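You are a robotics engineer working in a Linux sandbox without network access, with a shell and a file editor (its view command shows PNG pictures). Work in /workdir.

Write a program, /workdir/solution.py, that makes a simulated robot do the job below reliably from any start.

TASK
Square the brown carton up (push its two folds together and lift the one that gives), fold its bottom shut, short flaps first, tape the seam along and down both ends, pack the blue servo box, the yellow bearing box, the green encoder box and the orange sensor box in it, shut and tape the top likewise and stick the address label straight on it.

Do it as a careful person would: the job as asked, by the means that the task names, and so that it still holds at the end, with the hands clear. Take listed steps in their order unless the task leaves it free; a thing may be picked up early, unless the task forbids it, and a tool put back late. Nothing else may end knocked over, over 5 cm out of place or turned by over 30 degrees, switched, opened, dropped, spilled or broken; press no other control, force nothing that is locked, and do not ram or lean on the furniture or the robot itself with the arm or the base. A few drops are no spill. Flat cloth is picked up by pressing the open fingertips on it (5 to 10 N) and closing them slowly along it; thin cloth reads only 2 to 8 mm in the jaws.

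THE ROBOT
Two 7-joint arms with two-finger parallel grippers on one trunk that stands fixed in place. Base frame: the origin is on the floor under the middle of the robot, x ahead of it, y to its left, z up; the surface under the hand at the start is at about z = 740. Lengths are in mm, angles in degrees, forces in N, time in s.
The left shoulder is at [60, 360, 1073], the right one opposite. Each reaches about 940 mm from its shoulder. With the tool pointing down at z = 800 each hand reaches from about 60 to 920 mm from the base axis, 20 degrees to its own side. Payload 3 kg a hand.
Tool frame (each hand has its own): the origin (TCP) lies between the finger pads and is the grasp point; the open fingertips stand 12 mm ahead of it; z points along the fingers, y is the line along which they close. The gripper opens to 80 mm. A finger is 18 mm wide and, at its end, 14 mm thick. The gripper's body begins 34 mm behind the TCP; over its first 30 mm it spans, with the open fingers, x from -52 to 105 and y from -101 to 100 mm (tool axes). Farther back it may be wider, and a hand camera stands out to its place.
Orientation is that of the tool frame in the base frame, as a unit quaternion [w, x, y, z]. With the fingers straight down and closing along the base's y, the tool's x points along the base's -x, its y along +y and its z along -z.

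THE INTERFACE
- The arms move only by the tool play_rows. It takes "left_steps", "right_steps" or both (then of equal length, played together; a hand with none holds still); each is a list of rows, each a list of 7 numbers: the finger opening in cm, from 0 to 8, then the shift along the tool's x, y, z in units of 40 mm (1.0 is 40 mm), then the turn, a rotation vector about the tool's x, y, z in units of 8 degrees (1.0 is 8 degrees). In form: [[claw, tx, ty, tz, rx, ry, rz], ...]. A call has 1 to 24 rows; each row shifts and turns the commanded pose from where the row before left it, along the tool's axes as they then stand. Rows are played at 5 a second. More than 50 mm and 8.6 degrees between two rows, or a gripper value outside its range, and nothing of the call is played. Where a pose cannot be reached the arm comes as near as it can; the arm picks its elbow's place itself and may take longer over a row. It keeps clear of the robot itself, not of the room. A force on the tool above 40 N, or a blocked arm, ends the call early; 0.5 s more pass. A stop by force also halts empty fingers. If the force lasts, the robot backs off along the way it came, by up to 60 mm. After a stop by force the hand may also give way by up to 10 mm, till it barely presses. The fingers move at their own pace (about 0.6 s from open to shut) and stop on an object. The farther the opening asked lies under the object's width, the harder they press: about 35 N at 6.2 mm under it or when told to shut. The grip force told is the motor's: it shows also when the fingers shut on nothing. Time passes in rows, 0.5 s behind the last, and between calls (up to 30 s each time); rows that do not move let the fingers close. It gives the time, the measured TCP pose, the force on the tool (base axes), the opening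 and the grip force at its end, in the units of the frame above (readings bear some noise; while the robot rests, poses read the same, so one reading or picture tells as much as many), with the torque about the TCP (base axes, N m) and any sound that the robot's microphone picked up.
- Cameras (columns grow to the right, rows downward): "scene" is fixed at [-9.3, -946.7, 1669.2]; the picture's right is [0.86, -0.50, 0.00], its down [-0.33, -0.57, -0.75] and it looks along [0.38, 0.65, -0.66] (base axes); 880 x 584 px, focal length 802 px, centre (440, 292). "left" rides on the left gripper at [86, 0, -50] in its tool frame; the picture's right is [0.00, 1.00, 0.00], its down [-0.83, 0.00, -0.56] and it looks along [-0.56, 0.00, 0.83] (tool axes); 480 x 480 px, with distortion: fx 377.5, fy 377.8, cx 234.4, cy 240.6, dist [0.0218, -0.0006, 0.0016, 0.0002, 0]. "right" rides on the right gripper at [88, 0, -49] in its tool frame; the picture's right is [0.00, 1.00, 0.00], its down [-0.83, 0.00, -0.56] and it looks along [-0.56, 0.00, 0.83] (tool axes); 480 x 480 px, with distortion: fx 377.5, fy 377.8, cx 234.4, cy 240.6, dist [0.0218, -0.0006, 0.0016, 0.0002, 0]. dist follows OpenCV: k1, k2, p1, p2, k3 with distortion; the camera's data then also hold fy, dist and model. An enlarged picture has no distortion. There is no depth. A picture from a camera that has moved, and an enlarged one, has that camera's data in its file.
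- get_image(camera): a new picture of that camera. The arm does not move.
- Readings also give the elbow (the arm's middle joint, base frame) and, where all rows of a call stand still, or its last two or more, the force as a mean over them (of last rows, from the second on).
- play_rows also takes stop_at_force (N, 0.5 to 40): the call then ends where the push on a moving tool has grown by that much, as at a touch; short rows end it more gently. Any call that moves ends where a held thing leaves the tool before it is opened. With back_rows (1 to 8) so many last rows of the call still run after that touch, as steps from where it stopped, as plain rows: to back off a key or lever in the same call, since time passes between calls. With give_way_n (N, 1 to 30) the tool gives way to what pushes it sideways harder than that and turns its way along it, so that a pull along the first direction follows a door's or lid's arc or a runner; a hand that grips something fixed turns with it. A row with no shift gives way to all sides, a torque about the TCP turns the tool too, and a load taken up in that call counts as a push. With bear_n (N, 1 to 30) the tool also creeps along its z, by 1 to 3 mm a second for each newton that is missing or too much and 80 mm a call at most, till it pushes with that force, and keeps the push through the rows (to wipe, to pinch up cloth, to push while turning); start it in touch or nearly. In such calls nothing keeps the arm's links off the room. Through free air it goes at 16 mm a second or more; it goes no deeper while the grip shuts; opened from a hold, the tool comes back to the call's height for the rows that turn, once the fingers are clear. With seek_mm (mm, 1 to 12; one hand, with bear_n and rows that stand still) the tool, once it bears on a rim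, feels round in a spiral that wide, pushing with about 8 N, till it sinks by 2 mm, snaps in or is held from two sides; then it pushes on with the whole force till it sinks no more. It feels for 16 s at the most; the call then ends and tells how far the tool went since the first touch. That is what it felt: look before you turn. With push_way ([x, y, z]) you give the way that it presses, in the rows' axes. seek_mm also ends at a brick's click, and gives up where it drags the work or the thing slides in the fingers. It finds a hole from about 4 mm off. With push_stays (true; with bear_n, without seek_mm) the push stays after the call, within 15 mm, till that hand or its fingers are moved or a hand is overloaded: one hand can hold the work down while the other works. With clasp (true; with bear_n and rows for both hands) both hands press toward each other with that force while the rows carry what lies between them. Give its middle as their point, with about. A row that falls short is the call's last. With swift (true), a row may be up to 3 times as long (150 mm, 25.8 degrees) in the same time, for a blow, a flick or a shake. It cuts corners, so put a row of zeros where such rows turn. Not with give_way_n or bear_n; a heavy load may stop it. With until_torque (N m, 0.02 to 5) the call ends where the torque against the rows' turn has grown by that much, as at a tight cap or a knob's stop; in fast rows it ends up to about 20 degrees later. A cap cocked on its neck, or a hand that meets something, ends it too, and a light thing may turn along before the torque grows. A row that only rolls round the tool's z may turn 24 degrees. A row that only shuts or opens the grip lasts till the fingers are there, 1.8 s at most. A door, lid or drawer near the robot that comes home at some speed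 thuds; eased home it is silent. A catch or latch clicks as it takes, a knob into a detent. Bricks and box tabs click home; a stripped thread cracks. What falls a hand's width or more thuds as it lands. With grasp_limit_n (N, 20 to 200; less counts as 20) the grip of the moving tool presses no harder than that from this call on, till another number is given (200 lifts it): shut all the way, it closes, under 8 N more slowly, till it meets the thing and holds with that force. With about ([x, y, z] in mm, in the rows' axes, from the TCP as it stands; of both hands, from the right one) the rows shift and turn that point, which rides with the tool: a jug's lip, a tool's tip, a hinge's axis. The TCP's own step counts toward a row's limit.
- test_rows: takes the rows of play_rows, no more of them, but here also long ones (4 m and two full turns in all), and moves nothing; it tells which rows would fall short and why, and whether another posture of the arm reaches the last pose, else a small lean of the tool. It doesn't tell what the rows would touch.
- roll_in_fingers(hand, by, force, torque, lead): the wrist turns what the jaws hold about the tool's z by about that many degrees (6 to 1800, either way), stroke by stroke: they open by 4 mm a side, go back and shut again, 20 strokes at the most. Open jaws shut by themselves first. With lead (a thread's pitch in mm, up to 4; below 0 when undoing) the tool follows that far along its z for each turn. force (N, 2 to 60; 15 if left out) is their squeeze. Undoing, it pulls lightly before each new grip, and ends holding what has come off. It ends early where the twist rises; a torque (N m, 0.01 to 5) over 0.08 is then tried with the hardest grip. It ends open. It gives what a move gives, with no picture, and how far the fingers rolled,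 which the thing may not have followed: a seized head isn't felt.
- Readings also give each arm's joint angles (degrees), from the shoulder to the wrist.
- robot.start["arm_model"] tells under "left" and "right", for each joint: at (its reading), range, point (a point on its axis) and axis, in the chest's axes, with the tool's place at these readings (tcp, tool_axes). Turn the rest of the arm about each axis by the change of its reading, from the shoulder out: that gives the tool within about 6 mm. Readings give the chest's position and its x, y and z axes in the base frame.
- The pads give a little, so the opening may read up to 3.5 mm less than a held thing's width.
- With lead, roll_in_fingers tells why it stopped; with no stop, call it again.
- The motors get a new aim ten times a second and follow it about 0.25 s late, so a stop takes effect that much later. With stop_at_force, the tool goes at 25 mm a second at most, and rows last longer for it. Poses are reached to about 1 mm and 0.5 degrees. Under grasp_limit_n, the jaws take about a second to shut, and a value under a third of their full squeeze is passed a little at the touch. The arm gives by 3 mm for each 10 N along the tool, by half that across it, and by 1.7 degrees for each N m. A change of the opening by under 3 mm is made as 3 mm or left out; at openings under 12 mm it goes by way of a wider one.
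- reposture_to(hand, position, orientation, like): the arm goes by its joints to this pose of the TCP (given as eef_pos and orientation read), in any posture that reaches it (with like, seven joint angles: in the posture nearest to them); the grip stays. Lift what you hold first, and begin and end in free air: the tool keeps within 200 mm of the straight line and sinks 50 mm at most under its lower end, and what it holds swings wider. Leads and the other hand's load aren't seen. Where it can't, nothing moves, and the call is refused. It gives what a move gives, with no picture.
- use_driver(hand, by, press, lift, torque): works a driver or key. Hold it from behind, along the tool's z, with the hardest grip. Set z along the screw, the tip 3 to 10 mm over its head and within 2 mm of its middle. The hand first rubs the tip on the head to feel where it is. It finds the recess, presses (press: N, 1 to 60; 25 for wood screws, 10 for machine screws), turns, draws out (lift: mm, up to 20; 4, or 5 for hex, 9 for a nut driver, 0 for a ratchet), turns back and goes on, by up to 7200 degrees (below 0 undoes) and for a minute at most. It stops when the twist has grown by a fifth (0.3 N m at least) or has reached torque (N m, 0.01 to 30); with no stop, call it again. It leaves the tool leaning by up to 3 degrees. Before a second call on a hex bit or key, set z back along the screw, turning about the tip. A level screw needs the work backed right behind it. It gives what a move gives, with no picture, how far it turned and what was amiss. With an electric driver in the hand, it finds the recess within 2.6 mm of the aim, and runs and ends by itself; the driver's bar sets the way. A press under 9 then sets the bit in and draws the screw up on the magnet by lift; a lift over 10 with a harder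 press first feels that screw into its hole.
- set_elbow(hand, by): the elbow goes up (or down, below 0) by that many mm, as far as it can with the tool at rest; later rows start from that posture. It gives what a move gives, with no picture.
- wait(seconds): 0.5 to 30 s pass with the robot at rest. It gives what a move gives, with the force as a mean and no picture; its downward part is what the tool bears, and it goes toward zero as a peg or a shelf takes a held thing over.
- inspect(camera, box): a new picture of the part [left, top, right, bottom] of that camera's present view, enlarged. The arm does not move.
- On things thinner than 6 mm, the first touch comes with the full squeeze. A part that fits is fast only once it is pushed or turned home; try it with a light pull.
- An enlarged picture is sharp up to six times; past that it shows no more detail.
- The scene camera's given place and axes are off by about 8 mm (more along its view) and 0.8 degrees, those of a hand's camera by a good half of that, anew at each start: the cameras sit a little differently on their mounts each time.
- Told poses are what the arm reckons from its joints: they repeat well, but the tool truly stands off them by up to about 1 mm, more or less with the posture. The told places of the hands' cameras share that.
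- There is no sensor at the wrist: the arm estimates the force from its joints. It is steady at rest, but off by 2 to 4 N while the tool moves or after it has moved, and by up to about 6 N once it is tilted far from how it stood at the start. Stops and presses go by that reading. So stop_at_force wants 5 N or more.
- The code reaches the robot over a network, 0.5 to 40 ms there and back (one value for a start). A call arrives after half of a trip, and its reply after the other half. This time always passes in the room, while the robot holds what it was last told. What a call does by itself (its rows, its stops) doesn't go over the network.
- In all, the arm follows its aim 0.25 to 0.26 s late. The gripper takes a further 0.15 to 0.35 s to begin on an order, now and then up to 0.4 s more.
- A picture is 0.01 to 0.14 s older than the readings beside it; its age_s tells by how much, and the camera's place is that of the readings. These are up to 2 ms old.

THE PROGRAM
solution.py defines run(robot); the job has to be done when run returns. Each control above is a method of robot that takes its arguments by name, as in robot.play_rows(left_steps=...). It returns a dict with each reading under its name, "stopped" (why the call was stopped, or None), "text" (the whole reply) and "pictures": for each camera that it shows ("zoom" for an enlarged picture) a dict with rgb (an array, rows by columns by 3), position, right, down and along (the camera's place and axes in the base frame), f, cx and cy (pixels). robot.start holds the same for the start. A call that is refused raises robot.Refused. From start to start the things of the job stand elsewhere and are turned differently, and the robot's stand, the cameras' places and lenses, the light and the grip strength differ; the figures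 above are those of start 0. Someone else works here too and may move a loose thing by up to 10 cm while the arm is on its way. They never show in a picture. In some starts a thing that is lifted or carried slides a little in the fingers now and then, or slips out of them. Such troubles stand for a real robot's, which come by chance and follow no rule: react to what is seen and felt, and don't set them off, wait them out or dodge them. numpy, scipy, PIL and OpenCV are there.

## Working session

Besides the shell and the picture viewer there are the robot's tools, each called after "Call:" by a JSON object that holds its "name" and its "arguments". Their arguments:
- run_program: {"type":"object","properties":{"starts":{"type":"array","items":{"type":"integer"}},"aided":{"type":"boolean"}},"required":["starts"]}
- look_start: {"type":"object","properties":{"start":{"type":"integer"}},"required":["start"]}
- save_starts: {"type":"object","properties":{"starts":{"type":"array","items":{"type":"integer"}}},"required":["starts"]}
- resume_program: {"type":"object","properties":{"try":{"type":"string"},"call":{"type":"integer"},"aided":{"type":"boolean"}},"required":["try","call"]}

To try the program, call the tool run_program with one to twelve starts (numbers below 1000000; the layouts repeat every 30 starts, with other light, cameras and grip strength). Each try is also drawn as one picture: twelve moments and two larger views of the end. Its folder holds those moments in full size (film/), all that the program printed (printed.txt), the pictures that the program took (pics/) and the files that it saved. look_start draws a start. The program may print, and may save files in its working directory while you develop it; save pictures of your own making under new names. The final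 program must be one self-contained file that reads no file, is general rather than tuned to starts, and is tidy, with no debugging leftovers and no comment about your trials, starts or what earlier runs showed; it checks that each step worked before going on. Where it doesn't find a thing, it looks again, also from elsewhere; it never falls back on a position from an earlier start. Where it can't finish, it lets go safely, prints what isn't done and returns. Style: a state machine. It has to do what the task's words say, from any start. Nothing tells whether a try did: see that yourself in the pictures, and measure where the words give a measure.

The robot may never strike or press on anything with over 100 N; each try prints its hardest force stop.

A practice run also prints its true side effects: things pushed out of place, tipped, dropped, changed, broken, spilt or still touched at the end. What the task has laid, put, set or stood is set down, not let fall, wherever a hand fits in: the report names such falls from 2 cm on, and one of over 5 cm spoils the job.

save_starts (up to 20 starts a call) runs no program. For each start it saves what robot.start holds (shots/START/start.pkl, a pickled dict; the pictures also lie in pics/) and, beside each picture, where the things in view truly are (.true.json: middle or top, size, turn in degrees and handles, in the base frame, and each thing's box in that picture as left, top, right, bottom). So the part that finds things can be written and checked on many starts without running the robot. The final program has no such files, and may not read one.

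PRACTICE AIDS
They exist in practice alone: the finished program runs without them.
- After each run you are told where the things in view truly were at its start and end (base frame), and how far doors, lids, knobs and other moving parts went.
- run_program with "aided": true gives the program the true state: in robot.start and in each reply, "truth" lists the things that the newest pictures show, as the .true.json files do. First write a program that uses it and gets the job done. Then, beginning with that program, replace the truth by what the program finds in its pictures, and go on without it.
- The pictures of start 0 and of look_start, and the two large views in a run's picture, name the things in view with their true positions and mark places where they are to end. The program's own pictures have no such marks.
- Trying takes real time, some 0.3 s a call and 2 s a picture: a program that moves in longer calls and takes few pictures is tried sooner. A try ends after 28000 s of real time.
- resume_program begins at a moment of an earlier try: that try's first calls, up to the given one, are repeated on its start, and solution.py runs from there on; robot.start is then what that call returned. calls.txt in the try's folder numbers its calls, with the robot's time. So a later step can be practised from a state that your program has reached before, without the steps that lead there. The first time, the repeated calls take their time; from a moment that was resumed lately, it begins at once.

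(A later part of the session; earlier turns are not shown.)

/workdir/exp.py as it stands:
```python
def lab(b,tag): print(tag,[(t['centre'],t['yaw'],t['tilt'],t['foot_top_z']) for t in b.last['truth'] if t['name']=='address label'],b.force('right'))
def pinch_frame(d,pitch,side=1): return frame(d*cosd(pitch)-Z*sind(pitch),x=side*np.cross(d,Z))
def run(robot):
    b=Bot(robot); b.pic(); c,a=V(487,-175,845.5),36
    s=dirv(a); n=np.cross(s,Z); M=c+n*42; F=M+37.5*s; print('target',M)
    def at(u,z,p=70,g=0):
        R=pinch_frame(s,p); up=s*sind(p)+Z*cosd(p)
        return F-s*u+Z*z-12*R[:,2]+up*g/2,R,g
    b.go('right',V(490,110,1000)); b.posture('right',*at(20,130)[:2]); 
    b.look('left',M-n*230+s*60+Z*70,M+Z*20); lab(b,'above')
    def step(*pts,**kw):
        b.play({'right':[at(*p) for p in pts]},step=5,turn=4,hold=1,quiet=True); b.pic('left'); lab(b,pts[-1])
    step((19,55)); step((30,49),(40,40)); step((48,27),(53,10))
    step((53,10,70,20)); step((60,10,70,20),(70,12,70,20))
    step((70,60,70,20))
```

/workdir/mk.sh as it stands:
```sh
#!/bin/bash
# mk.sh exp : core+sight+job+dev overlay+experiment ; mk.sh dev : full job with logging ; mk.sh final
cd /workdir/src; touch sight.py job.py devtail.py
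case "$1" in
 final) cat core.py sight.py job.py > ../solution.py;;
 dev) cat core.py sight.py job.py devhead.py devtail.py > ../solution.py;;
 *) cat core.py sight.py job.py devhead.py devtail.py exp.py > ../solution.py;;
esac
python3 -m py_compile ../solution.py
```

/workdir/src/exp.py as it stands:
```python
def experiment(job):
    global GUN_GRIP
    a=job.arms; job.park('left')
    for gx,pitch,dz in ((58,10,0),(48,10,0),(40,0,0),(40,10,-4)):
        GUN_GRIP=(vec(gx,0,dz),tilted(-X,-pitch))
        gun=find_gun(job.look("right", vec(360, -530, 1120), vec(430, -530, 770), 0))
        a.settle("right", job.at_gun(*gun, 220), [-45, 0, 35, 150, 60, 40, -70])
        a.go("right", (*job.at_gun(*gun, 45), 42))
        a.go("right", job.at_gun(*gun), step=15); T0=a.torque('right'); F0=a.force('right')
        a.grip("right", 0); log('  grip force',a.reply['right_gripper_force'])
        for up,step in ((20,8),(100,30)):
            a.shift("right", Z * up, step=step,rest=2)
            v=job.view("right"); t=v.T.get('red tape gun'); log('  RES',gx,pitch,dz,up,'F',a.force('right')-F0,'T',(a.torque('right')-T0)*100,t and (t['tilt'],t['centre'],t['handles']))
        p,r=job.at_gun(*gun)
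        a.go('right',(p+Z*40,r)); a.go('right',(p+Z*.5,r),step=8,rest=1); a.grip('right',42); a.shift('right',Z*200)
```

```bash
cd /workdir && ls && wc -l core.py sight.py job.py && cat mk.sh && ls runs | tail -20
```

```text
__pycache__
base0.py
cal
cam.py
cs.py
cs2.py
dev.py
dry.py
dry_extra.py
dryrun.py
ec.py
es.py
exp.py
f.png
k1.py
k2.py
k3.py
k4.py
k5.py
k6.py
k7.py
kin.py
last.sh
lc.sh
lg.sh
lim.py
lm.sh
ls.sh
m.png
m0.png
m1.png
m2.png
m3.png
mk.sh
mont.py
off.py
old
pics
rs.py
runs
shots
solution.py
src
st.py
start0
t1.py
t2.py
t3.py
t4.py
t5.py
tab.py
tab.txt
tab2.py
tab3.py
0 totalwc: core.py: No such file or directory
wc: sight.py: No such file or directory
wc: job.py: No such file or directory
```

```bash
cd /workdir && cat job.py
```

```text
cat: job.py: No such file or directory
```

```bash
cd /workdir && cat mk.sh && ls src && wc -l src/* && ls runs | tail -20 && cat src/core.py
```

```text
#!/bin/bash
# mk.sh exp : core+sight+job+dev overlay+experiment ; mk.sh dev : full job with logging ; mk.sh final
cd /workdir/src; touch sight.py job.py devtail.py
case "$1" in
 final) cat core.py sight.py job.py > ../solution.py;;
 dev) cat core.py sight.py job.py devhead.py devtail.py > ../solution.py;;
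 *) cat core.py sight.py job.py devhead.py devtail.py exp.py > ../solution.py;;
esac
python3 -m py_compile ../solution.py
core.py
devhead.py
devtail.py
exp.py
job.py
sight.py
  235 src/core.py
   52 src/devhead.py
   98 src/devtail.py
   15 src/exp.py
  626 src/job.py
  446 src/sight.py
 1472 total
057_start7
057_start8
057_start9
058_start10
058_start4
058_start5
058_start6
059_start10
060_start0
060_start1
060_start11
060_start12
060_start13
060_start14
060_start15
060_start17
060_start18
060_start19
060_start2
060_start3
"""Squares up a carton, tapes its bottom, packs four boxes, tapes its top and labels it.

Lengths are in mm and angles in degrees, in the robot's base frame. A pose is a pair of a
position and a rotation matrix; a waypoint is a pose, with an opening of the jaws or without.
"""
import itertools
import math
from collections import Counter
from dataclasses import dataclass, replace

import cv2
import numpy as np
from scipy.ndimage import maximum_filter
from scipy.optimize import least_squares
from scipy.spatial.transform import Rotation

HANDS = ("left", "right")
SIGN = {"left": 1, "right": -1}
X, Y, Z = np.eye(3)
TABLE = 740.0


class Trouble(Exception):
    """A step did not go as it should."""


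# ---------------------------------------------------------------- geometry

def vec(*parts):
    return np.array(parts, float)


def unit(v):
    return np.asarray(v, float) / np.linalg.norm(v)


def sind(angle):
    return math.sin(math.radians(angle))


def cosd(angle):
    return math.cos(math.radians(angle))


def way(heading):
    """The level unit vector of a heading."""
    return vec(cosd(heading), sind(heading), 0)


def heading_of(v):
    return math.degrees(math.atan2(v[1], v[0]))


def wrap(angle, period=360):
    return (angle + period / 2) % period - period / 2


def at_height(p, z):
    return vec(p[0], p[1], z)


def rot(axis, angle):
    return Rotation.from_rotvec(unit(axis) * math.radians(angle)).as_matrix()


def turn_between(a, b):
    """The rotation vector from orientation a to b, in the axes of a."""
    return np.degrees(Rotation.from_matrix(a.T @ b).as_rotvec())


def frame(z, x):
    """The orientation with this z axis whose x axis lies nearest to x."""
    z = unit(z)
    x = unit(x - z * (x @ z))
    return np.column_stack([x, np.cross(z, x), z])


def down(yaw):
    """Fingers straight down, the camera looking out toward this heading."""
    return frame(-Z, -way(yaw))


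def tilted(side, tilt):
    """Fingers down, the camera on this side, the fingers swung toward that side by tilt."""
    return frame(side * sind(tilt) - Z * cosd(tilt), side)


def placed(point, orientation, tool_point):
    """The pose that brings a point of the tool onto a point of the room."""
    return point - orientation @ tool_point, orientation


TIP = vec(0, 0, 12)
TIP_CAMERA_EDGE = vec(9, 0, 12)
TIP_FAR_EDGE = vec(-9, 0, 12)
CAMERA_SEAT = vec(87, 0, -50)
CAMERA_AXES = np.column_stack([[0, 1, 0], unit([-0.83, 0, -0.56]), unit([-0.56, 0, 0.83])])


def hand_outline(opening):
    """Points on the fingers and on the underside of the hand, in the tool's axes."""
    half = min(opening, 80) / 2
    fingers = [(x, s * (half + out), z) for x in (-9, 9) for s in (-1, 1) for out, z in ((0, 12), (14, 12), (20, -15))]
    body = [(x, y, -34) for x in (-20, 20) for y in range(-100, 101, 20)]
    block = [(-52, y, z) for y in (-25, 0, 25) for z in (-46, -70, -95)]
    return np.array(fingers + body + block, float)


def looking(eye, target, yaw=None):
    """The pose whose camera is at eye and sees the target clear of the fingers."""
    along = unit(target - eye)
    ahead = along * vec(1, 1, 0) if yaw is None else way(yaw)
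    lower = unit(ahead - along * (ahead @ along))
    camera = np.column_stack([np.cross(lower, along), lower, along]) @ rot(X, -9)
    return placed(eye, camera @ CAMERA_AXES.T, CAMERA_SEAT)


# ---------------------------------------------------------------- arms

class Arms:
    """Moves the hands by poses, and raises Trouble where a move doesn't come off."""

    def __init__(self, robot):
        self.robot = robot
        self.reply = robot.start
        self.model, self.chest = robot.start["arm_model"], vec(*robot.start["chest position"])
        self.aim = {hand: self.pose(hand) for hand in HANDS}
        self.jaws = {hand: min(80, self.opening(hand)) for hand in HANDS}

    def pose(self, hand):
        w, x, y, z = self.reply[hand + "_orientation"]
        return vec(*self.reply[hand + "_eef_pos"]), Rotation.from_quat([x, y, z, w]).as_matrix()

    def force(self, hand):
        return vec(*self.reply[hand + "_wrist_force"])

    def opening(self, hand):
        return float(self.reply[hand + "_opening"])

    def rows(self, paths, step, turn):
        """Cuts the hands' waypoints into rows that keep pace with each other."""
        rows = {hand: [] for hand in paths}
        for waypoints in zip(*paths.values()):
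            legs = {}
            for hand, (p, r, *jaws) in zip(paths, waypoints):
                p0, r0 = self.aim[hand]
                legs[hand] = (p - p0, turn_between(r0, r), r0)
                self.aim[hand] = (p, r)
                self.jaws[hand] = min(80, jaws[0]) if jaws else self.jaws[hand]
            count = math.ceil(max(max(np.linalg.norm(shift) / step, np.linalg.norm(swing) / turn, 0.1)
                                  for shift, swing, _ in legs.values()) - 1e-6)
            for hand, (shift, swing, r) in legs.items():
                each = Rotation.from_rotvec(np.radians(swing) / count).as_matrix()
                for _ in range(count):
                    rows[hand].append([self.jaws[hand] / 10, *(r.T @ shift / count / 40), *(swing / count / 8)])
                    r = r @ each
        return rows

    def play(self, paths, step=45, turn=8, rest=0, **options):
        """Moves the hands through their waypoints. Tells whether stop_at_force met something."""
        rows = self.rows(paths, step, turn)
        for hand in paths:
            rows[hand] += [[self.jaws[hand] / 10, 0, 0, 0, 0, 0, 0]] * rest
        for first in range(0, len(rows[hand]), 24):
            steps = {h + "_steps": np.array(rows[h][first:first + 24], float).tolist() for h in paths}
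            self.reply = self.robot.play_rows(**steps, **options)
            short = [f"{key}: {text}" for key, text in self.reply.items() if "out of reach" in key]
            stopped = self.reply["stopped"]
            if stopped or short:
                for h in paths:
                    self.aim[h] = self.pose(h)
                if short:
                    raise Trouble(short[0])
                if "stop_at_force" in options and "force" in stopped:
                    return True
                raise Trouble(stopped)
        return False

    def go(self, hand, *waypoints, **options):
        return self.play({hand: waypoints}, **options)

    def both(self, waypoint_of, stations, **options):
        """Moves both hands through waypoint_of(hand, *station) for each station."""
        return self.play({h: [waypoint_of(h, *s) for s in stations] for h in HANDS}, **options)

    def shift(self, hand, by, **options):
        p, r = self.aim[hand]
        return self.go(hand, (p + by, r), **options)

    def trim(self):
        """Counts on from where the hands really stand. For free air, before a move that has to be exact."""
        for hand in HANDS:
            self.aim[hand] = (self.pose(hand)[0], self.aim[hand][1])

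    def grip(self, hand, opening, limit=200):
        self.jaws[hand] = min(80, opening)
        row = [self.jaws[hand] / 10, 0, 0, 0, 0, 0, 0]
        self.reply = self.robot.play_rows(**{hand + "_steps": [row]}, grasp_limit_n=limit)
        return self.opening(hand)

    def wait(self, seconds):
        self.reply = self.robot.wait(seconds=seconds)

    def posture(self, hand, pose, like=None):
        """The joint angles for a pose that lie nearest to like; without it, those with the elbow up."""
        arm = self.model[hand]
        low, high = np.array(arm["range"], float).T
        if like is None:
            bearing = heading_of(pose[0] - 200 * pose[1][:, 2] - self.chest - arm["point"][1])
            twist = SIGN[hand] * (heading_of(-pose[1][:, 0]) - bearing)
            like = [-SIGN[hand] * bearing, 0, 0, 135, 0, 60, wrap(twist + 45) - 45]

        def misses(angles):
            p, r = vec(*arm["tcp"]), np.array(arm["tool_axes"]).T
            for point, axis, turn in list(zip(arm["point"], arm["axis"], angles - arm["at"]))[::-1]:
                p, r = point + rot(axis, turn) @ (p - point), rot(axis, turn) @ r
            return np.r_[self.chest + p - pose[0], 5 * turn_between(r, pose[1]), 0.1 * (angles - like)]

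        return least_squares(misses, np.clip(like, low + 6, high - 6), bounds=(low + 5, high - 5), x_scale=20).x

    def settle(self, hand, pose, like=None):
        """Goes by the joints to a pose in free air."""
        x, y, z, w = Rotation.from_matrix(pose[1]).as_quat().tolist()
        try:
            self.reply = self.robot.reposture_to(hand=hand, position=pose[0].tolist(), orientation=[w, x, y, z],
                                                 like=self.posture(hand, pose, like).tolist())
        except self.robot.Refused as refusal:
            raise Trouble(str(refusal)) from None
        self.aim[hand] = self.pose(hand) if self.reply["stopped"] else pose[:2]
        if self.reply["stopped"]:
            raise Trouble(self.reply["stopped"])

    def picture(self, hand):
        return self.robot.get_image(camera=hand)["pictures"][hand]
```

```bash
cd /workdir && sed -n 1,330p src/job.py
```

```text
# ---------------------------------------------------------------- the job

FLAT_STATION = (440, -210, -90)    # places for the carton where both arms have room: x, y and heading
BOTTOM_STATION = (440, -213, 90)
TAPE_STATION = (458, -178, 32)
PACK_STATION = (440, -205, 0)
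PARK = {"left": (vec(400, 450, 1120), down(0)), "right": (vec(430, -520, 1120), down(0))}
GUN_GRIP = (vec(52.5, 0, 0), tilted(-X, -10))    # the hand's pose in the gun's axes
BOX_TILT, BOX_DEPTH = 35, 4                      # so held, a box goes to the carton's floor with the hand clear of the walls
LABEL_SIDE = -53                                 # from the seam to the label's middle


class Job:
    """A state machine. Each state is a method that names the next one; "survey" checks on the carton between the steps."""

    TRIES = 5

    def __init__(self, robot):
        self.arms = Arms(robot)
        self.lenses = {hand: () for hand in HANDS}
        self.carton = self.last_seen = Carton("lying", *FLAT_STATION, shear=2)
        self.taped = []
        self.packed = {}
        self.blocked = []
        self.holding = None
        self.label = self.gun_home = self.box = None

    def run(self, state="calibrate"):
        visits = Counter()
        while state != "done":
            visits[state, len(self.taped), len(self.packed)] += state != "survey"
            if visits[state, len(self.taped), len(self.packed)] > self.TRIES:
                print(f"Gave up at '{state}'. Not done: {self.undone()}.")
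                break
            state = self.step(state)
        for _ in range(self.TRIES):
            state = self.step("recover")
            if state in ("return_gun", "return_box"):
                self.step(state)
            elif self.step("withdraw") == "done":
                break

    def step(self, state):
        try:
            return getattr(self, state)()
        except Trouble as trouble:
            print(f"{state}: {trouble}")
            if "left the tool" in str(trouble):
                self.holding = None
            return "recover"

    def undone(self):
        steps = ["shutting and taping the bottom"] * ("bottom up" not in self.taped)
        steps += [f"packing the {name} box" for name in BOX_SIZES if name not in self.packed]
        steps += ["shutting and taping the top"] * ("upright" not in self.taped)
        return ", ".join(steps + ["the label"])

    def recover(self):
        """Lifts the hands clear. A thing that is still in the fingers is dealt with first."""
        self.arms.wait(1.5)
        if self.holding != "label" and self.arms.opening("right") < 10:
            self.holding = None
        for hand in HANDS:
            p, r = self.arms.aim[hand]
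            if not (hand == "right" and self.holding):
                self.arms.grip(hand, self.arms.opening(hand) + 12)
                p = p - r[:, 2] * 15
            if p[2] < 1030:
                self.arms.go(hand, (p, r), (at_height(p, 1030), r), step=15)
        return {"gun": "return_gun", "box": "return_box", "label": "stick_label", None: "survey"}[self.holding]

    def withdraw(self):
        for hand in HANDS:
            self.arms.settle(hand, PARK[hand])
        return "done"

    # ------------------------------------------------------------ looking

    def view(self, hand):
        return View(self.arms.picture(hand), *self.lenses[hand])

    def aim_camera(self, hand, eye, target, yaw=None):
        pose = looking(eye, target, yaw)
        self.arms.settle(hand, pose)
        self.arms.go(hand, (*pose, 80), rest=1 if self.arms.jaws[hand] > 60 else 5)

    def look(self, hand, eye, target, yaw=None):
        self.aim_camera(hand, eye, target, yaw)
        return self.view(hand)

    def look_closely(self, thing):
        """Where a thing under the right hand is now. Someone may have moved it while the arm was on its way."""
        seen = best_solid([Outlines(self.view("right"))], [thing], 6)
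        if seen is None or np.linalg.norm(seen.centre - thing.centre) > 8 or abs(wrap(seen.heading - thing.heading)) > 3:
            raise Trouble("it is no longer where it was seen")
        return seen

    def calibrate(self):
        """Finds how the hands' cameras sit and what colour cast they have, and where the label's feeder stands."""
        self.arms.both(lambda hand: (at_height(self.arms.aim[hand][0] - X * 30, 1100), down(0)), [()])
        self.arms.both(PARK.get, [()])
        spot, views = vec(440, 120, 770), []
        for hand in HANDS:
            s = SIGN[hand]
            for eye, yaw in ((vec(400, 120, 1120), 0), (vec(470, 120 + s * 110, 1080), -80 * s),
                             (vec(290, 120 + s * 40, 1030), -10 * s), (vec(470, 120 - s * 60, 1150), 70 * s)):
                self.arms.go(hand, looking(eye, spot, yaw), rest=1)
                views.append((hand, self.view(hand)))
            self.arms.go(hand, PARK[hand])
        mounts, agreeing = mount_errors(views)
        self.lenses = {hand: (mounts[hand], colour_gains([v for h, v in views if h == hand])) for hand in HANDS}
        self.label = find_label([view for _, view in views[::2]], at_height(spot, FEEDER_TOP), 300)
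        return "survey" if agreeing > 100 and self.label else "calibrate"

    def see_carton(self):
        """Looks at the carton from both sides; if need be again from elsewhere, and for it in any stance."""
        guesses = [self.carton] + [self.last_seen] * (self.last_seen != self.carton)
        for ahead, aside, up in ((-70, 290, 0), (60, 260, 90), (-130, 230, 120)):
            middle = self.carton.centre
            eye = at_height(middle, max(1160, middle[2] + 350) + up)
            for hand in sorted(HANDS, key=lambda hand: SIGN[hand] * (self.arms.aim[hand][0] - middle)[1]):
                self.aim_camera(hand, eye + vec(ahead, aside, 0) * SIGN[hand], middle)
            seen = find_carton([self.view(hand) for hand in HANDS], guesses)
            if seen:
                self.carton = self.last_seen = seen
                return seen
            guesses = [replace(self.carton, stance="lying", heading=-90, shear=shear) for shear in (2, 30, 60, 90)]
            guesses += [replace(self.carton, stance=stance, heading=heading, shear=90)
                        for stance in ("bottom up", "on end", "upright") for heading in (0, 60, 120)]
        raise Trouble("the carton is not to be seen")

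    def survey(self):
        """Looks at the carton, and names the step that it needs next."""
        carton = self.see_carton()
        short, long = min(carton.flaps[:2]), carton.flaps[2:]
        if carton.stance == "lying":
            if carton.shear > 83:
                return "stand_bottom_up"
            return "square" if carton.shear > 8 or carton.near(FLAT_STATION, 12, 5) else "slide_flat"
        if carton.stance == "on end" or carton.stance in self.taped:
            return "check_label" if carton.stance == "upright" else "stand_upright"
        if carton.stance == "upright" and len(self.packed) < len(BOX_SIZES):
            return "count_boxes" if max(long) < -42 else "spread_long_flaps"
        if min(long) > 36:
            return "check_tape" if min(long) > 80 else "take_gun"
        if carton.stance == "bottom up" and short < 82:
            return "fold_both_short_flaps"
        if abs(carton.flaps[3 if carton.stance == "bottom up" else 0]) < 10 and not carton.near(TAPE_STATION, 12, 4):
            return "steer"
        return "fold_short_flap" if short < 82 else "fold_long_flaps"

    # ------------------------------------------------------------ squaring up

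    def slide_flat(self):
        """Drags the flat carton under the open fingertips to where both hands have room."""
        carton, (x, y, heading) = self.carton, FLAT_STATION
        press, start = TABLE + 22, down(carton.heading + 90)
        self.arms.settle("right", (at_height(carton.centre, press + 200), start))
        self.arms.go("right", (at_height(carton.centre, press + 40), start, 80))
        self.arms.go("right", (at_height(carton.centre, press + 10), start), step=15)
        self.arms.go("right", (at_height(carton.centre, press), start), step=2.5)
        self.arms.go("right", (vec(x, y, press), down(heading + 90)), step=10, turn=3)
        self.arms.shift("right", Z * 100)
        self.carton = replace(carton, x=x, y=y, heading=heading)
        return "survey"

    def square(self):
        """Squeezes the folds till the right one lifts, and bends the walls past square so that they stay."""
        arms, carton, u = self.arms, self.carton, way(self.carton.heading)

        def travel(shear):
            """The left fingers' lean and travel, and the left fold's: the hand's body nudges the rising wall."""
            lean, slide = np.interp(shear, [50, 75], [0, 14]), np.interp(shear, [20, 70], [0, 95])
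            nudge = max(43 * cosd(lean) - z * sind(lean) - (z * cosd(lean) + 43 * sind(lean)) * cosd(shear) / sind(shear)
                        for z in (69, 107))
            return lean, slide, slide + max(nudge, 0)

        first = max(carton.shear, 2)
        origin = at_height(carton.centre, TABLE) - u * (110 + 80 * cosd(first) + travel(first)[2])

        def pushing(hand, shear, gap=None, lift=0):
            lean, slide, fold = travel(shear)
            squeeze = np.interp(shear, [8, 20, 40], [19, 10, 5]) if gap is None else -gap
            if hand == "left":
                point = origin + u * (slide + 0.6 * squeeze) + Z * (2.5 + 20 * sind(lean) + lift)
                return (*placed(point, tilted(-u, -lean), TIP_FAR_EDGE), 60)
            point = origin + u * (220 + fold + 160 * cosd(shear) - 0.4 * squeeze) + Z * (6.4 + 160 * sind(shear) + lift)
            return (*placed(point, tilted(u, np.interp(shear, [30, 90], [8, 48])), vec(-9, 0, 2)), 60)

        arms.settle("right", pushing("right", first, 25, 250), [-30, 0, 30, 150, 60, 40, -120])
        arms.both(pushing, [(first, 25, 70)])
        arms.both(pushing, [(first, 25, 12)], step=20)
        arms.trim()
        arms.both(pushing, [(first, 5)], step=6)
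        arms.both(pushing, [(first,)], step=10, rest=1)
        for shears in ((4, 6, 8, 12, 20), (30, 40, 50, 60, 70, 80, 90, 97)):
            if shears[-1] > first:
                arms.both(pushing, [(s,) for s in shears if s > first], step=10, turn=4, rest=1)
            if np.linalg.norm(arms.force("right")) > 22:
                arms.both(pushing, [(s,) for s in shears[::-1]] + [(first, 25)], step=10)
                raise Trouble("the fold did not give")
        p, r = arms.aim["left"]
        arms.go("left", (p - u * 30 + Z * 10, r), (p - u * 90 + Z * 170, r), (vec(450, 130, 1050), r))
        p, r = arms.aim["right"]

        def arc(shear):
            return p + 160 * (u * (cosd(shear) - cosd(101)) + Z * (sind(shear) - sind(101))), r

        arms.go("right", *map(arc, (110, 120, 128, 134, 137)), step=12, rest=2)
        arms.wait(8)
        arms.go("right", *map(arc, (128, 120, 110, 100, 93)), step=12, rest=1)
        arms.shift("right", u * 15 + Z * 60)
        x, y, _ = origin + u * (110 + travel(97)[2])
        self.carton = replace(carton, x=x, y=y, shear=90)
        return "survey"

    # ------------------------------------------------------------ moving the carton

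    def clasp_and_turn(self, goal, axes, contact, turn, hands, height):
        """Takes the carton between the fingertips of both hands, lifts it, turns it and sets it down.

        axes: the heading from the right hand to the left one, at the start and at the end.
        contact: how far ahead of the carton's middle and above it the fingertips press.
        turn: about the line between the hands; above 0, the top goes away from the robot.
        hands: half their distance, their tilts, their roll at the start and their opening.
        height: that of the carton's middle, by how much of the turn is done.
        """
        arms, start = self.arms, self.carton
        half, tilts, roll, opening = hands

        def clasping(hand, done, z, gap=0):
            axis = way(axes[0] + (axes[1] - axes[0]) * done)
            inward, swing, tilt = -SIGN[hand] * axis, rot(axis, turn * done), tilts[HANDS.index(hand)]
            middle = at_height(start.centre + (goal.centre - start.centre) * done, z)
            middle += swing @ (np.cross(axis, Z) * contact[0] + Z * contact[1])
            r = swing @ rot(axis, roll) @ frame(inward * cosd(tilt) - Z * sind(tilt), Z)
            return (*placed(middle - inward * (half + gap), r, TIP_CAMERA_EDGE), opening)

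        z0, z1 = start.centre[2], goal.centre[2]
        for hand in HANDS:
            like = [15, 5, 20, 135, 115, 70, roll + 20] if hand == "left" else [-20, 10, -10, 130, 60, 110, roll + 20]
            arms.settle(hand, clasping(hand, 0, z0 + 190, 50), like)
        arms.both(clasping, [(0, z0 + 60, 25), (0, z0, 14)])
        arms.both(clasping, [(0, z0)], step=6, rest=2)
        self.carton = goal
        try:
            arms.both(clasping, [(done, height(done)) for done in np.linspace(0, 1, 13)], step=10, turn=3)
        except Trouble:
            arms.both(lambda hand: (arms.aim[hand][0] - Z * 45, arms.aim[hand][1]), [()], step=3, stop_at_force=5)
            raise
        arms.both(clasping, [(1, z1)], step=5, rest=2)
        arms.both(clasping, [(1, z1, 11)], step=5, rest=1)
        arms.both(clasping, [(1, z1 + 40, 13), (1, z1 + 150, 60)])

    def stand_bottom_up(self):
        self.clasp_and_turn(Carton("bottom up", *BOTTOM_STATION), (self.carton.heading + 180, 90), (-22, 48), 90,
                            (109.5, (0, 0), -15, 26), lambda done: np.interp(done, [0, 0.08, 0.92, 1], [853, 910, 910, 900]))
        return "survey"

    def stand_upright(self):
        """Turns the carton over in two quarter turns, by way of its end."""
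        x, y, heading = PACK_STATION
        axes = (self.carton.heading + 90, heading + 90)
        if self.carton.stance == "bottom up":
            self.clasp_and_turn(Carton("on end", x - 10, y, heading), axes, (28, 15), -90, (78.5, (11, 0), 65, 50),
                                lambda done: TABLE + 12 + 131 * cosd(90 * done) + 114 * sind(90 * done))
        else:
            self.clasp_and_turn(Carton("upright", x, y, heading), axes, (35, 25), -90, (78.5, (10, 10), 70, 30),
                                lambda done: TABLE + 12 + 114 * cosd(90 * done) + 53 * sind(90 * done))
        return "survey"

    def steer(self):
        """Slides the carton to the taping place by a flap that still stands straight."""
        carton, (x, y, heading) = self.carton, TAPE_STATION
        side, radius, rim = (-90, SIDE, LONG_HINGE + 81) if carton.stance == "bottom up" else (0, END, SHORT_HINGE + 80)

        def pinching(done, lift=0):
            now = carton.heading + (heading - carton.heading) * done + side
            middle = carton.centre + vec(x - carton.x, y - carton.y, 0) * done
            return middle + way(now) * radius + Z * (rim - 14 + lift), down(now + 90)

        self.arms.go("right", (*pinching(0, 60), 50))
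        self.arms.go("right", pinching(0), step=20)
        self.arms.grip("right", 0)
        self.arms.go("right", *map(pinching, np.linspace(0, 1, 8)), step=9, turn=3, rest=2)
        self.arms.grip("right", 50)
        self.arms.shift("right", Z * 70)
        self.carton = replace(carton, x=x, y=y, heading=heading)
        return "survey"

    # ------------------------------------------------------------ flaps

    def fold_both_short_flaps(self):
        """Bends the short flaps well past shut, so that they spring back no further than that.

        The empty carton would slide from one hand, so both push, each with its inner finger.
        """
        carton = self.carton

        def pushing(hand, inward, up):
            return carton.point(SIGN[hand] * (164 - inward), 0, SHORT_HINGE + 12 + up), down(carton.heading - 90), 80

        self.arms.both(pushing, [(-30, 120), (-15, 50)])
        self.arms.both(pushing, [(10, 48), (28, 30), (34, 4), (30, -25)], step=10, rest=1)
        self.arms.wait(6)
        self.arms.both(pushing, [(25, 10), (10, 30), (-10, 50)], step=10)
        self.arms.both(pushing, [(-20, 110)])
        self.carton = carton.with_flap(0, 88).with_flap(1, 88)
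        return "survey"

    def fold_short_flap(self):
        """The same for one short flap of the packed carton."""
        carton, r = self.carton, tilted(way(self.carton.heading + 90), 10)
        which = 0 if carton.flaps[0] < 82 else 1

        def pushing(inward, up):
            return (*placed(carton.point((1, -1)[which] * (END - inward), 0, SHORT_HINGE + up), r, TIP_FAR_EDGE), 0)

        self.arms.settle("right", PARK["right"])
        self.arms.go("left", pushing(-35, 140), pushing(-25, 72))
        path = [(-14, 72), (5, 70), (28, 58), (46, 32), (54, 4), (52, -15), (40, -36)]
        self.arms.go("left", *[pushing(*point) for point in path], step=10, rest=1)
        self.arms.wait(5)
        self.arms.go("left", *[pushing(*point) for point in ((49, -24), (56, -8), (58, 10))], step=12)
        self.arms.go("left", pushing(58, 140))
        self.carton = carton.with_flap(which, 88)
        return "survey"

    def fold_long_flaps(self):
```

```bash
cd /workdir && sed -n 331,630p src/job.py
```

```text
        """Presses both long flaps shut for a while; they spring back about half way."""
        carton, lean = self.carton, 22

        def pushing(hand, radius, angle, gap=2, back=0):
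            out = way(carton.heading + 90) * SIGN[hand]

            def ray(a):
                return Z * cosd(a) - out * sind(a)

            reach = ray(angle) * radius if angle >= -lean else ray(angle) * 81 - ray(-lean) * (81 - radius)
            point = carton.point(0, SIDE * SIGN[hand], LONG_HINGE) + reach + gap * ray(angle - 90) + back * ray(-lean)
            return (*placed(point, tilted(out, -lean), TIP_FAR_EDGE if angle < 68 else TIP_CAMERA_EDGE), 70)

        first = min(carton.flaps[2:]) - 16
        self.arms.both(pushing, [(62, first, 2, 100)])
        self.arms.both(pushing, [(62, first)], step=20)
        angles = [a for a in (-55, -40, -22, 0, 15, 30, 45, 60, 75, 90) if a > first + 6]
        path = [(np.interp(a, [0, 60, 75, 90], [62, 48, 34, 30]), a) for a in angles]
        self.arms.both(pushing, path + [(30, 90, -4)], step=10, rest=1)
        self.arms.wait(4)
        self.arms.both(pushing, [(35, 70), (50, 45), (60, 20, 10), (60, 0, 20, 80)], step=15)
        self.carton = replace(carton, flaps=(88, 88, 50, 50))
        return "survey"

    def spread_long_flaps(self):
        """Bends the long flaps outward, which makes room for a hand in the carton."""
        carton = self.carton

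        def pushing(hand, radius, angle, gap=1.5):
            out = way(carton.heading + 90) * SIGN[hand]
            point = carton.point(0, SIGN[hand] * (SIDE + radius * sind(angle) - gap * cosd(angle)),
                                 LONG_HINGE + radius * cosd(angle) + gap * sind(angle))
            return (*placed(point, tilted(out, -15), TIP_CAMERA_EDGE if angle < 50 else TIP_FAR_EDGE), 70)

        self.arms.both(pushing, [(140, 0, 16), (60, 0, 16)])
        self.arms.both(pushing, [(60, angle) for angle in (0, 15, 30, 45, 60, 75, 92)], step=10, rest=1)
        self.arms.wait(3)
        self.arms.both(pushing, [(60, 65), (60, 40), (70, 20, 10), (130, 0, 0)], step=15)
        self.carton = replace(carton, flaps=(0, 0, -52, -52))
        return "survey"

    # ------------------------------------------------------------ taping

    @staticmethod
    def at_gun(gun, pitch=0, lift=0):
        """The hand's pose on a gun that is tipped up on its nose by pitch."""
        nose, axes = gun.centre + gun.axes @ GUN_NOSE + Z * lift, gun.axes @ rot(Y, pitch)
        return nose + axes @ (GUN_GRIP[0] - GUN_NOSE), axes @ GUN_GRIP[1]

    def take_gun(self):
        """Tips the gun up on its nose before lifting it: held flat, it would droop in the jaws."""
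        spots = (vec(400, -545, 770), vec(400, -420, 770), vec(540, -600, 770))
        gun = next(filter(None, (find_gun(self.look("right", spot + vec(-70, 0, 370), spot, 0)) for spot in spots)), None)
        if gun is None:
            raise Trouble("the tape gun is not to be seen")
        self.arms.settle("right", self.at_gun(gun, 0, 220), [-45, 0, 35, 150, 60, 40, -70])
        self.arms.go("right", self.at_gun(gun, 0, 50), rest=1)
        self.look_closely(gun)
        self.arms.go("right", (*self.at_gun(gun, 0, 40), 42))
        if self.arms.go("right", self.at_gun(gun), step=5, stop_at_force=10):
            raise Trouble("something is in the way of the fingers")
        if abs(self.arms.grip("right", 0) - gun.size[1]) > 3:
            raise Trouble("the fingers missed the handle")
        self.holding, self.gun_home = "gun", self.gun_home or gun
        self.arms.go("right", *[self.at_gun(gun, pitch) for pitch in range(5, 61, 5)], step=20)
        self.arms.go("right", self.at_gun(gun, 60, 200), step=20)
        return "tape"

    def return_gun(self):
        gun = self.gun_home
        self.arms.go("right", self.at_gun(gun, 60, 220), self.at_gun(gun, 60, 20), step=30)
        self.arms.go("right", self.at_gun(gun, 60, 1), step=8)
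        self.arms.go("right", *[self.at_gun(gun, pitch, 1) for pitch in (*range(55, 0, -5), 2, 0)], step=20, rest=1)
        self.arms.grip("right", 42)
        self.holding = None
        self.arms.go("right", self.at_gun(gun, 10, 10), self.at_gun(gun, 30, 180))
        return "survey"

    def tape(self):
        """Rolls the tape up the far end, along the seam and down the near end, while the left hand holds the flaps."""
        arms, carton, lid = self.arms, self.carton, self.carton.point(0, 0, LID)
        toward, left = -way(carton.heading), way(carton.heading + 90)

        def rolling(along, up, lean, aside=0):
            shaft = -Z * cosd(lean) - toward * sind(lean)
            axes = frame(-left, shaft)
            return lid + toward * along + Z * up - left * aside + axes @ (GUN_GRIP[0] - ROLLER), axes @ GUN_GRIP[1]

        def roll(*path, step=6):
            arms.go("right", *[rolling(*point) for point in path], step=step, turn=4, rest=1)

        clear = rolling(-140, 110, 10, 130)
        arms.go("right", clear)
        arms.settle("right", clear, [-35, 30, 36, 95, 57, 100, 55])
        hold, r = lid + toward * 92 + Z * 12, tilted(toward, -8)
        arms.settle("left", (hold + Z * 150 + left * 60, r), [55, 25, -15, 105, 10, 55, 80])
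        arms.go("left", (hold + Z * 110, r, 56), (hold + Z * 65, r))
        arms.go("left", (hold - Z * 6, r), step=10, rest=2)
        arms.go("right", rolling(-140, 70, 10), rolling(-138, 20, 10))
        roll((-132, -50, 10), step=15)
        roll((-115, -50, 10))
        roll((-115, -5, 10))
        roll((-117, 3, 12), (-115, 8, 18), (-110, 10, 23), (-95, 10, 23))
        arms.shift("left", Z * 30, step=10)
        hold, r = lid + left * 63, tilted(left, -32)
        arms.go("left", (hold + Z * 60 + left * 40, r, 40), placed(hold + Z * 15, r, TIP_CAMERA_EDGE))
        arms.go("left", placed(hold - Z * 8, r, TIP_CAMERA_EDGE), step=6, rest=2)
        roll((-70, 10, 25), (-25, 10, 32), step=8)
        arms.settle("right", arms.aim["right"], [-5, 0, -3, 138, 57, 105, 0])
        roll((0, 10, 35), (108, 10, 38), step=8)
        roll((114, 10, 41), (120, 7, 45), (123, 3, 49), (123, -4, 52))
        roll((119, -10, 54), (117, -20, 55))
        roll((113.5, -64, 56))
        roll((133, -60, 47))
        arms.shift("left", Z * 25, step=15)
        arms.go("left", (hold + Z * 150 + left * 60, tilted(left, 5)))
        roll((150, -40, 35), (160, 0, 25), (160, 40, 20), (160, 80, 10))
        self.carton = replace(carton, flaps=(90, 90, 90, 90))
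        return "return_gun"

    def check_tape(self):
        """The tape has to lie all along the seam and well down both ends."""
        carton, seam, tails = self.carton, [], []
        for hand, end in SIGN.items():
            view = self.look(hand, carton.point(215 * end, 110 * end, 290), carton.point(90 * end, 0, 40))
            seam.append(taped_places(view, carton, [(ahead, LID) for ahead in range(-100, 101, 10)]))
            tails.append(taped_places(view, carton, [(end * (END + 3), LID - below) for below in range(12, 41, 4)]))
        if not (np.any(seam, axis=0).all() and np.all(tails)):
            print("check_tape: the tape falls short")
            return "take_gun"
        self.taped.append(carton.stance)
        return "survey"

    # ------------------------------------------------------------ packing

    def see_boxes(self, spot):
        """Looks at a spot from three sides. Notes the boxes that lie in the carton, and gives the others."""
        self.arms.settle("left", PARK["left"])
        outlines = [Outlines(self.look("right", spot + offset, spot, 0))
                    for offset in (vec(-100, -35, 310), vec(0, -150, 310), vec(80, -65, 330))]
        seen = {name: find_box(outlines, name) for name in BOX_SIZES if name not in self.packed}
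        self.packed.update({name: box for name, box in seen.items() if box and self.carton.holds(box)})
        return {name: box for name, box in seen.items() if box and name not in self.packed}

    def count_boxes(self):
        if self.box:
            self.see_boxes(self.carton.centre)
        return "pick_box" if len(self.packed) < len(BOX_SIZES) else "survey"

    @staticmethod
    def at_box(box, side, lift=0):
        return at_height(box.centre, box.top - BOX_DEPTH + lift), tilted(way(side), BOX_TILT)

    def grips(self, boxes):
        """The ways to take one of the boxes, the best first: the box, the camera's side and the width in the jaws."""
        feeder = Solid(at_height(self.label.centre + self.label.axes[:, 0] * 34, TABLE), self.label.axes, vec(145, 120, 152), [])
        carton = Solid(self.carton.centre, rot(Z, self.carton.heading), vec(228, 296, 256), [])
        ranked = []
        for order, box in enumerate(boxes.values()):
            obstacles = [feeder, carton] + [other for other in boxes.values() if other is not box]
            for across, turn in itertools.product(np.argsort(abs(box.axes[2]))[:2], (90, -90)):
                side, width = wrap(heading_of(box.axes[:, across]) + turn + 90) - 90, box.size[across]
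                p, r = self.at_box(box, side)
                hand = p + hand_outline(width + 22) @ r.T
                room = min(obstacle.distance(hand).min() for obstacle in obstacles)
                failed = sum(np.linalg.norm(centre - box.centre) < 10 and abs(side - old) < 30 for centre, old in self.blocked)
                if -200 < side < 20:
                    ranked.append(((failed, -min(room, 3), order, abs(side)), (box, side, width)))
        return [grip for _, grip in sorted(ranked, key=lambda each: each[0])]

    def pick_box(self):
        arms = self.arms
        spots = (vec(390, 135, 770), vec(370, 270, 770), vec(520, 0, 770), vec(330, -60, 770), vec(430, -420, 770))
        boxes = next(filter(None, map(self.see_boxes, spots)), None)
        if not boxes:
            raise Trouble("no further box is to be seen")
        box, side, width = self.grips(boxes)[0]
        self.blocked.append((box.centre, side))
        arms.settle("right", self.at_box(box, side, 200))
        arms.go("right", self.at_box(box, side, 60), rest=1)
        seen = self.look_closely(box)
        box, side = seen, side + wrap(seen.heading - box.heading)
        arms.go("right", (*self.at_box(box, side, 35), width + 22))
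        arms.go("right", self.at_box(box, side), step=4, stop_at_force=7)
        if arms.pose("right")[0][2] > box.top + 2:
            raise Trouble("something is in the way of the fingers")
        if abs(arms.grip("right", 0, limit=25) - width) > 5:
            raise Trouble("the fingers missed the box")
        self.blocked.pop()
        self.holding, self.box = "box", (box, side, width)
        arms.go("right", self.at_box(box, side, 60), step=15)
        arms.go("right", self.at_box(box, side, 210), step=30)
        return "stow_box"

    def set_box_down(self, pose):
        """Lowers the box till it is felt to stand, about at this pose of the hand, and lets go."""
        arms, (p, r) = self.arms, pose
        if abs(arms.opening("right") - self.box[2]) > 5:
            raise Trouble("the box has slipped")
        if not arms.go("right", (p + Z * 14, r), step=10, stop_at_force=10):
            arms.go("right", (p - Z * 14, r), step=3, stop_at_force=7)
        if arms.pose("right")[0][2] > p[2] + 16:
            raise Trouble("something is in the way of the box")
        arms.grip("right", self.box[2] + 12)
        self.holding = None
        arms.go("right", (at_height(p, 990), r), step=15)

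    def stow_box(self):
        """The hand is nearly as wide as the carton is long, so the boxes go into two stacks across its middle."""
        carton, (box, side, _) = self.carton, self.box

        def floor(column):
            spot = carton.point(0, 39 * column, 0)
            under = [each.top for each in self.packed.values() if each.distance(at_height(spot, each.centre[2])) < 22]
            return max(under, default=TABLE + 7.5)

        column = min((-1, 1), key=floor)
        start, spot = self.arms.aim["right"][0], carton.point(0, 39 * column, 0)
        swing = carton.heading - 180 - 90 * column - side
        self.arms.go("right", *[(at_height(start + (spot - start) * done, 990), tilted(way(side + swing * done), BOX_TILT))
                                for done in np.linspace(0, 1, 7)], step=30)
        clear_of_flap = [25, -15, -5, 153, 52, 42, 69] if column > 0 else [-8, -9, 35, 143, -27, 65, -47]
        self.arms.settle("right", self.arms.aim["right"], clear_of_flap)
        height = 2 * (box.top - box.centre[2])
        self.set_box_down((at_height(spot, floor(column) + height - BOX_DEPTH), self.arms.aim["right"][1]))
        return "survey"

    def return_box(self):
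        box, side, _ = self.box
        self.arms.settle("right", self.at_box(box, side, 230))
        self.set_box_down(self.at_box(box, side))
        return "survey"

    # ------------------------------------------------------------ the label

    @staticmethod
    def at_label(tip, ahead, pitch, opening=0):
        """The pose whose lower fingertip is at tip, the fingers pointing ahead and pitched down."""
        r = frame(ahead * cosd(pitch) - Z * sind(pitch), np.cross(ahead, Z))
        return (*placed(tip + (ahead * sind(pitch) + Z * cosd(pitch)) * opening / 2, r, TIP), opening)

    def take_label(self):
        """Pinches the end of the label that stands out over its feeder, and peels it off."""
        arms, spot = self.arms, self.label.centre
        arms.settle("left", PARK["left"])
        eyes = (vec(-40, -110, 300), vec(-100, -20, 265))
        label = find_label([self.look("right", spot + eye, spot, 0) for eye in eyes], spot, 130)
        if label is None:
            raise Trouble("the label is not to be seen")
        ahead = way(label.heading)
        p, r, _ = self.at_label(label.centre - ahead * 22.5 + Z * 4.5, ahead, 42)
        back = -r[:, 2]
        arms.go("right", (vec(450, -50, 1080), down(90)), (p + back * 60 + Z * 100, r, 40), (p + back * 40, r))
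        arms.go("right", (p, r), step=10, rest=1)
        arms.grip("right", 0)
        self.holding = "label"
        arms.go("right", (p + back * 10 + Z * 15, r), (p + back * 25 + Z * 40, r), (p + back * 40 + Z * 60, r), step=5)
        arms.go("right", (at_height(p + back * 40, 1000), r))
        return "stick_label"

    def stick_label(self):
        """Lays the label lengthwise on a long flap, its free end first, and presses it on."""
        arms, carton = self.arms, self.carton
        ahead = way(carton.heading)

        def laying(behind, up, opening=0):
            return self.at_label(carton.point(35 - behind, LABEL_SIDE, LID + up), ahead, 70, opening)

        arms.go("right", laying(20, 130))
        arms.go("right", laying(20, 75), step=20)
        arms.go("right", laying(19, 55), laying(30, 49), laying(40, 40), laying(48, 27), laying(53, 12), step=5, rest=1)
        arms.go("right", laying(53, 12, 20), step=5, rest=3)
        self.holding = None
        arms.go("right", laying(60, 12, 20), laying(70, 14, 20), laying(70, 60, 20), step=5)
        middle, r = carton.point(0, LABEL_SIDE, LID + 12), down(carton.heading + 90)
        for opening in (0, 26, 50):
            arms.go("right", (middle + Z * 12, r, opening), step=20, rest=3)
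            arms.go("right", (middle - Z * 8, r), step=2, stop_at_force=8)
            arms.go("right", (middle + Z * 12, r), step=12)
        arms.shift("right", Z * 120)
        return "check_label"

    def check_label(self):
        carton = self.carton
        spot = carton.point(0, LABEL_SIDE, LID)
        eyes = (vec(-80, -40, 300), vec(10, -130, 300))
        label = find_label([self.look("right", spot + eye, spot, 0) for eye in eyes], spot, 70)
        if label is None:
            return "take_label"
        askew = abs(wrap(label.heading - carton.heading, 180))
        print("The carton is packed, taped and labelled." if askew < 6 else f"Not done: the label is {askew:.0f} degrees askew.")
        return "done"


def run(robot):
    Job(robot).run()
```

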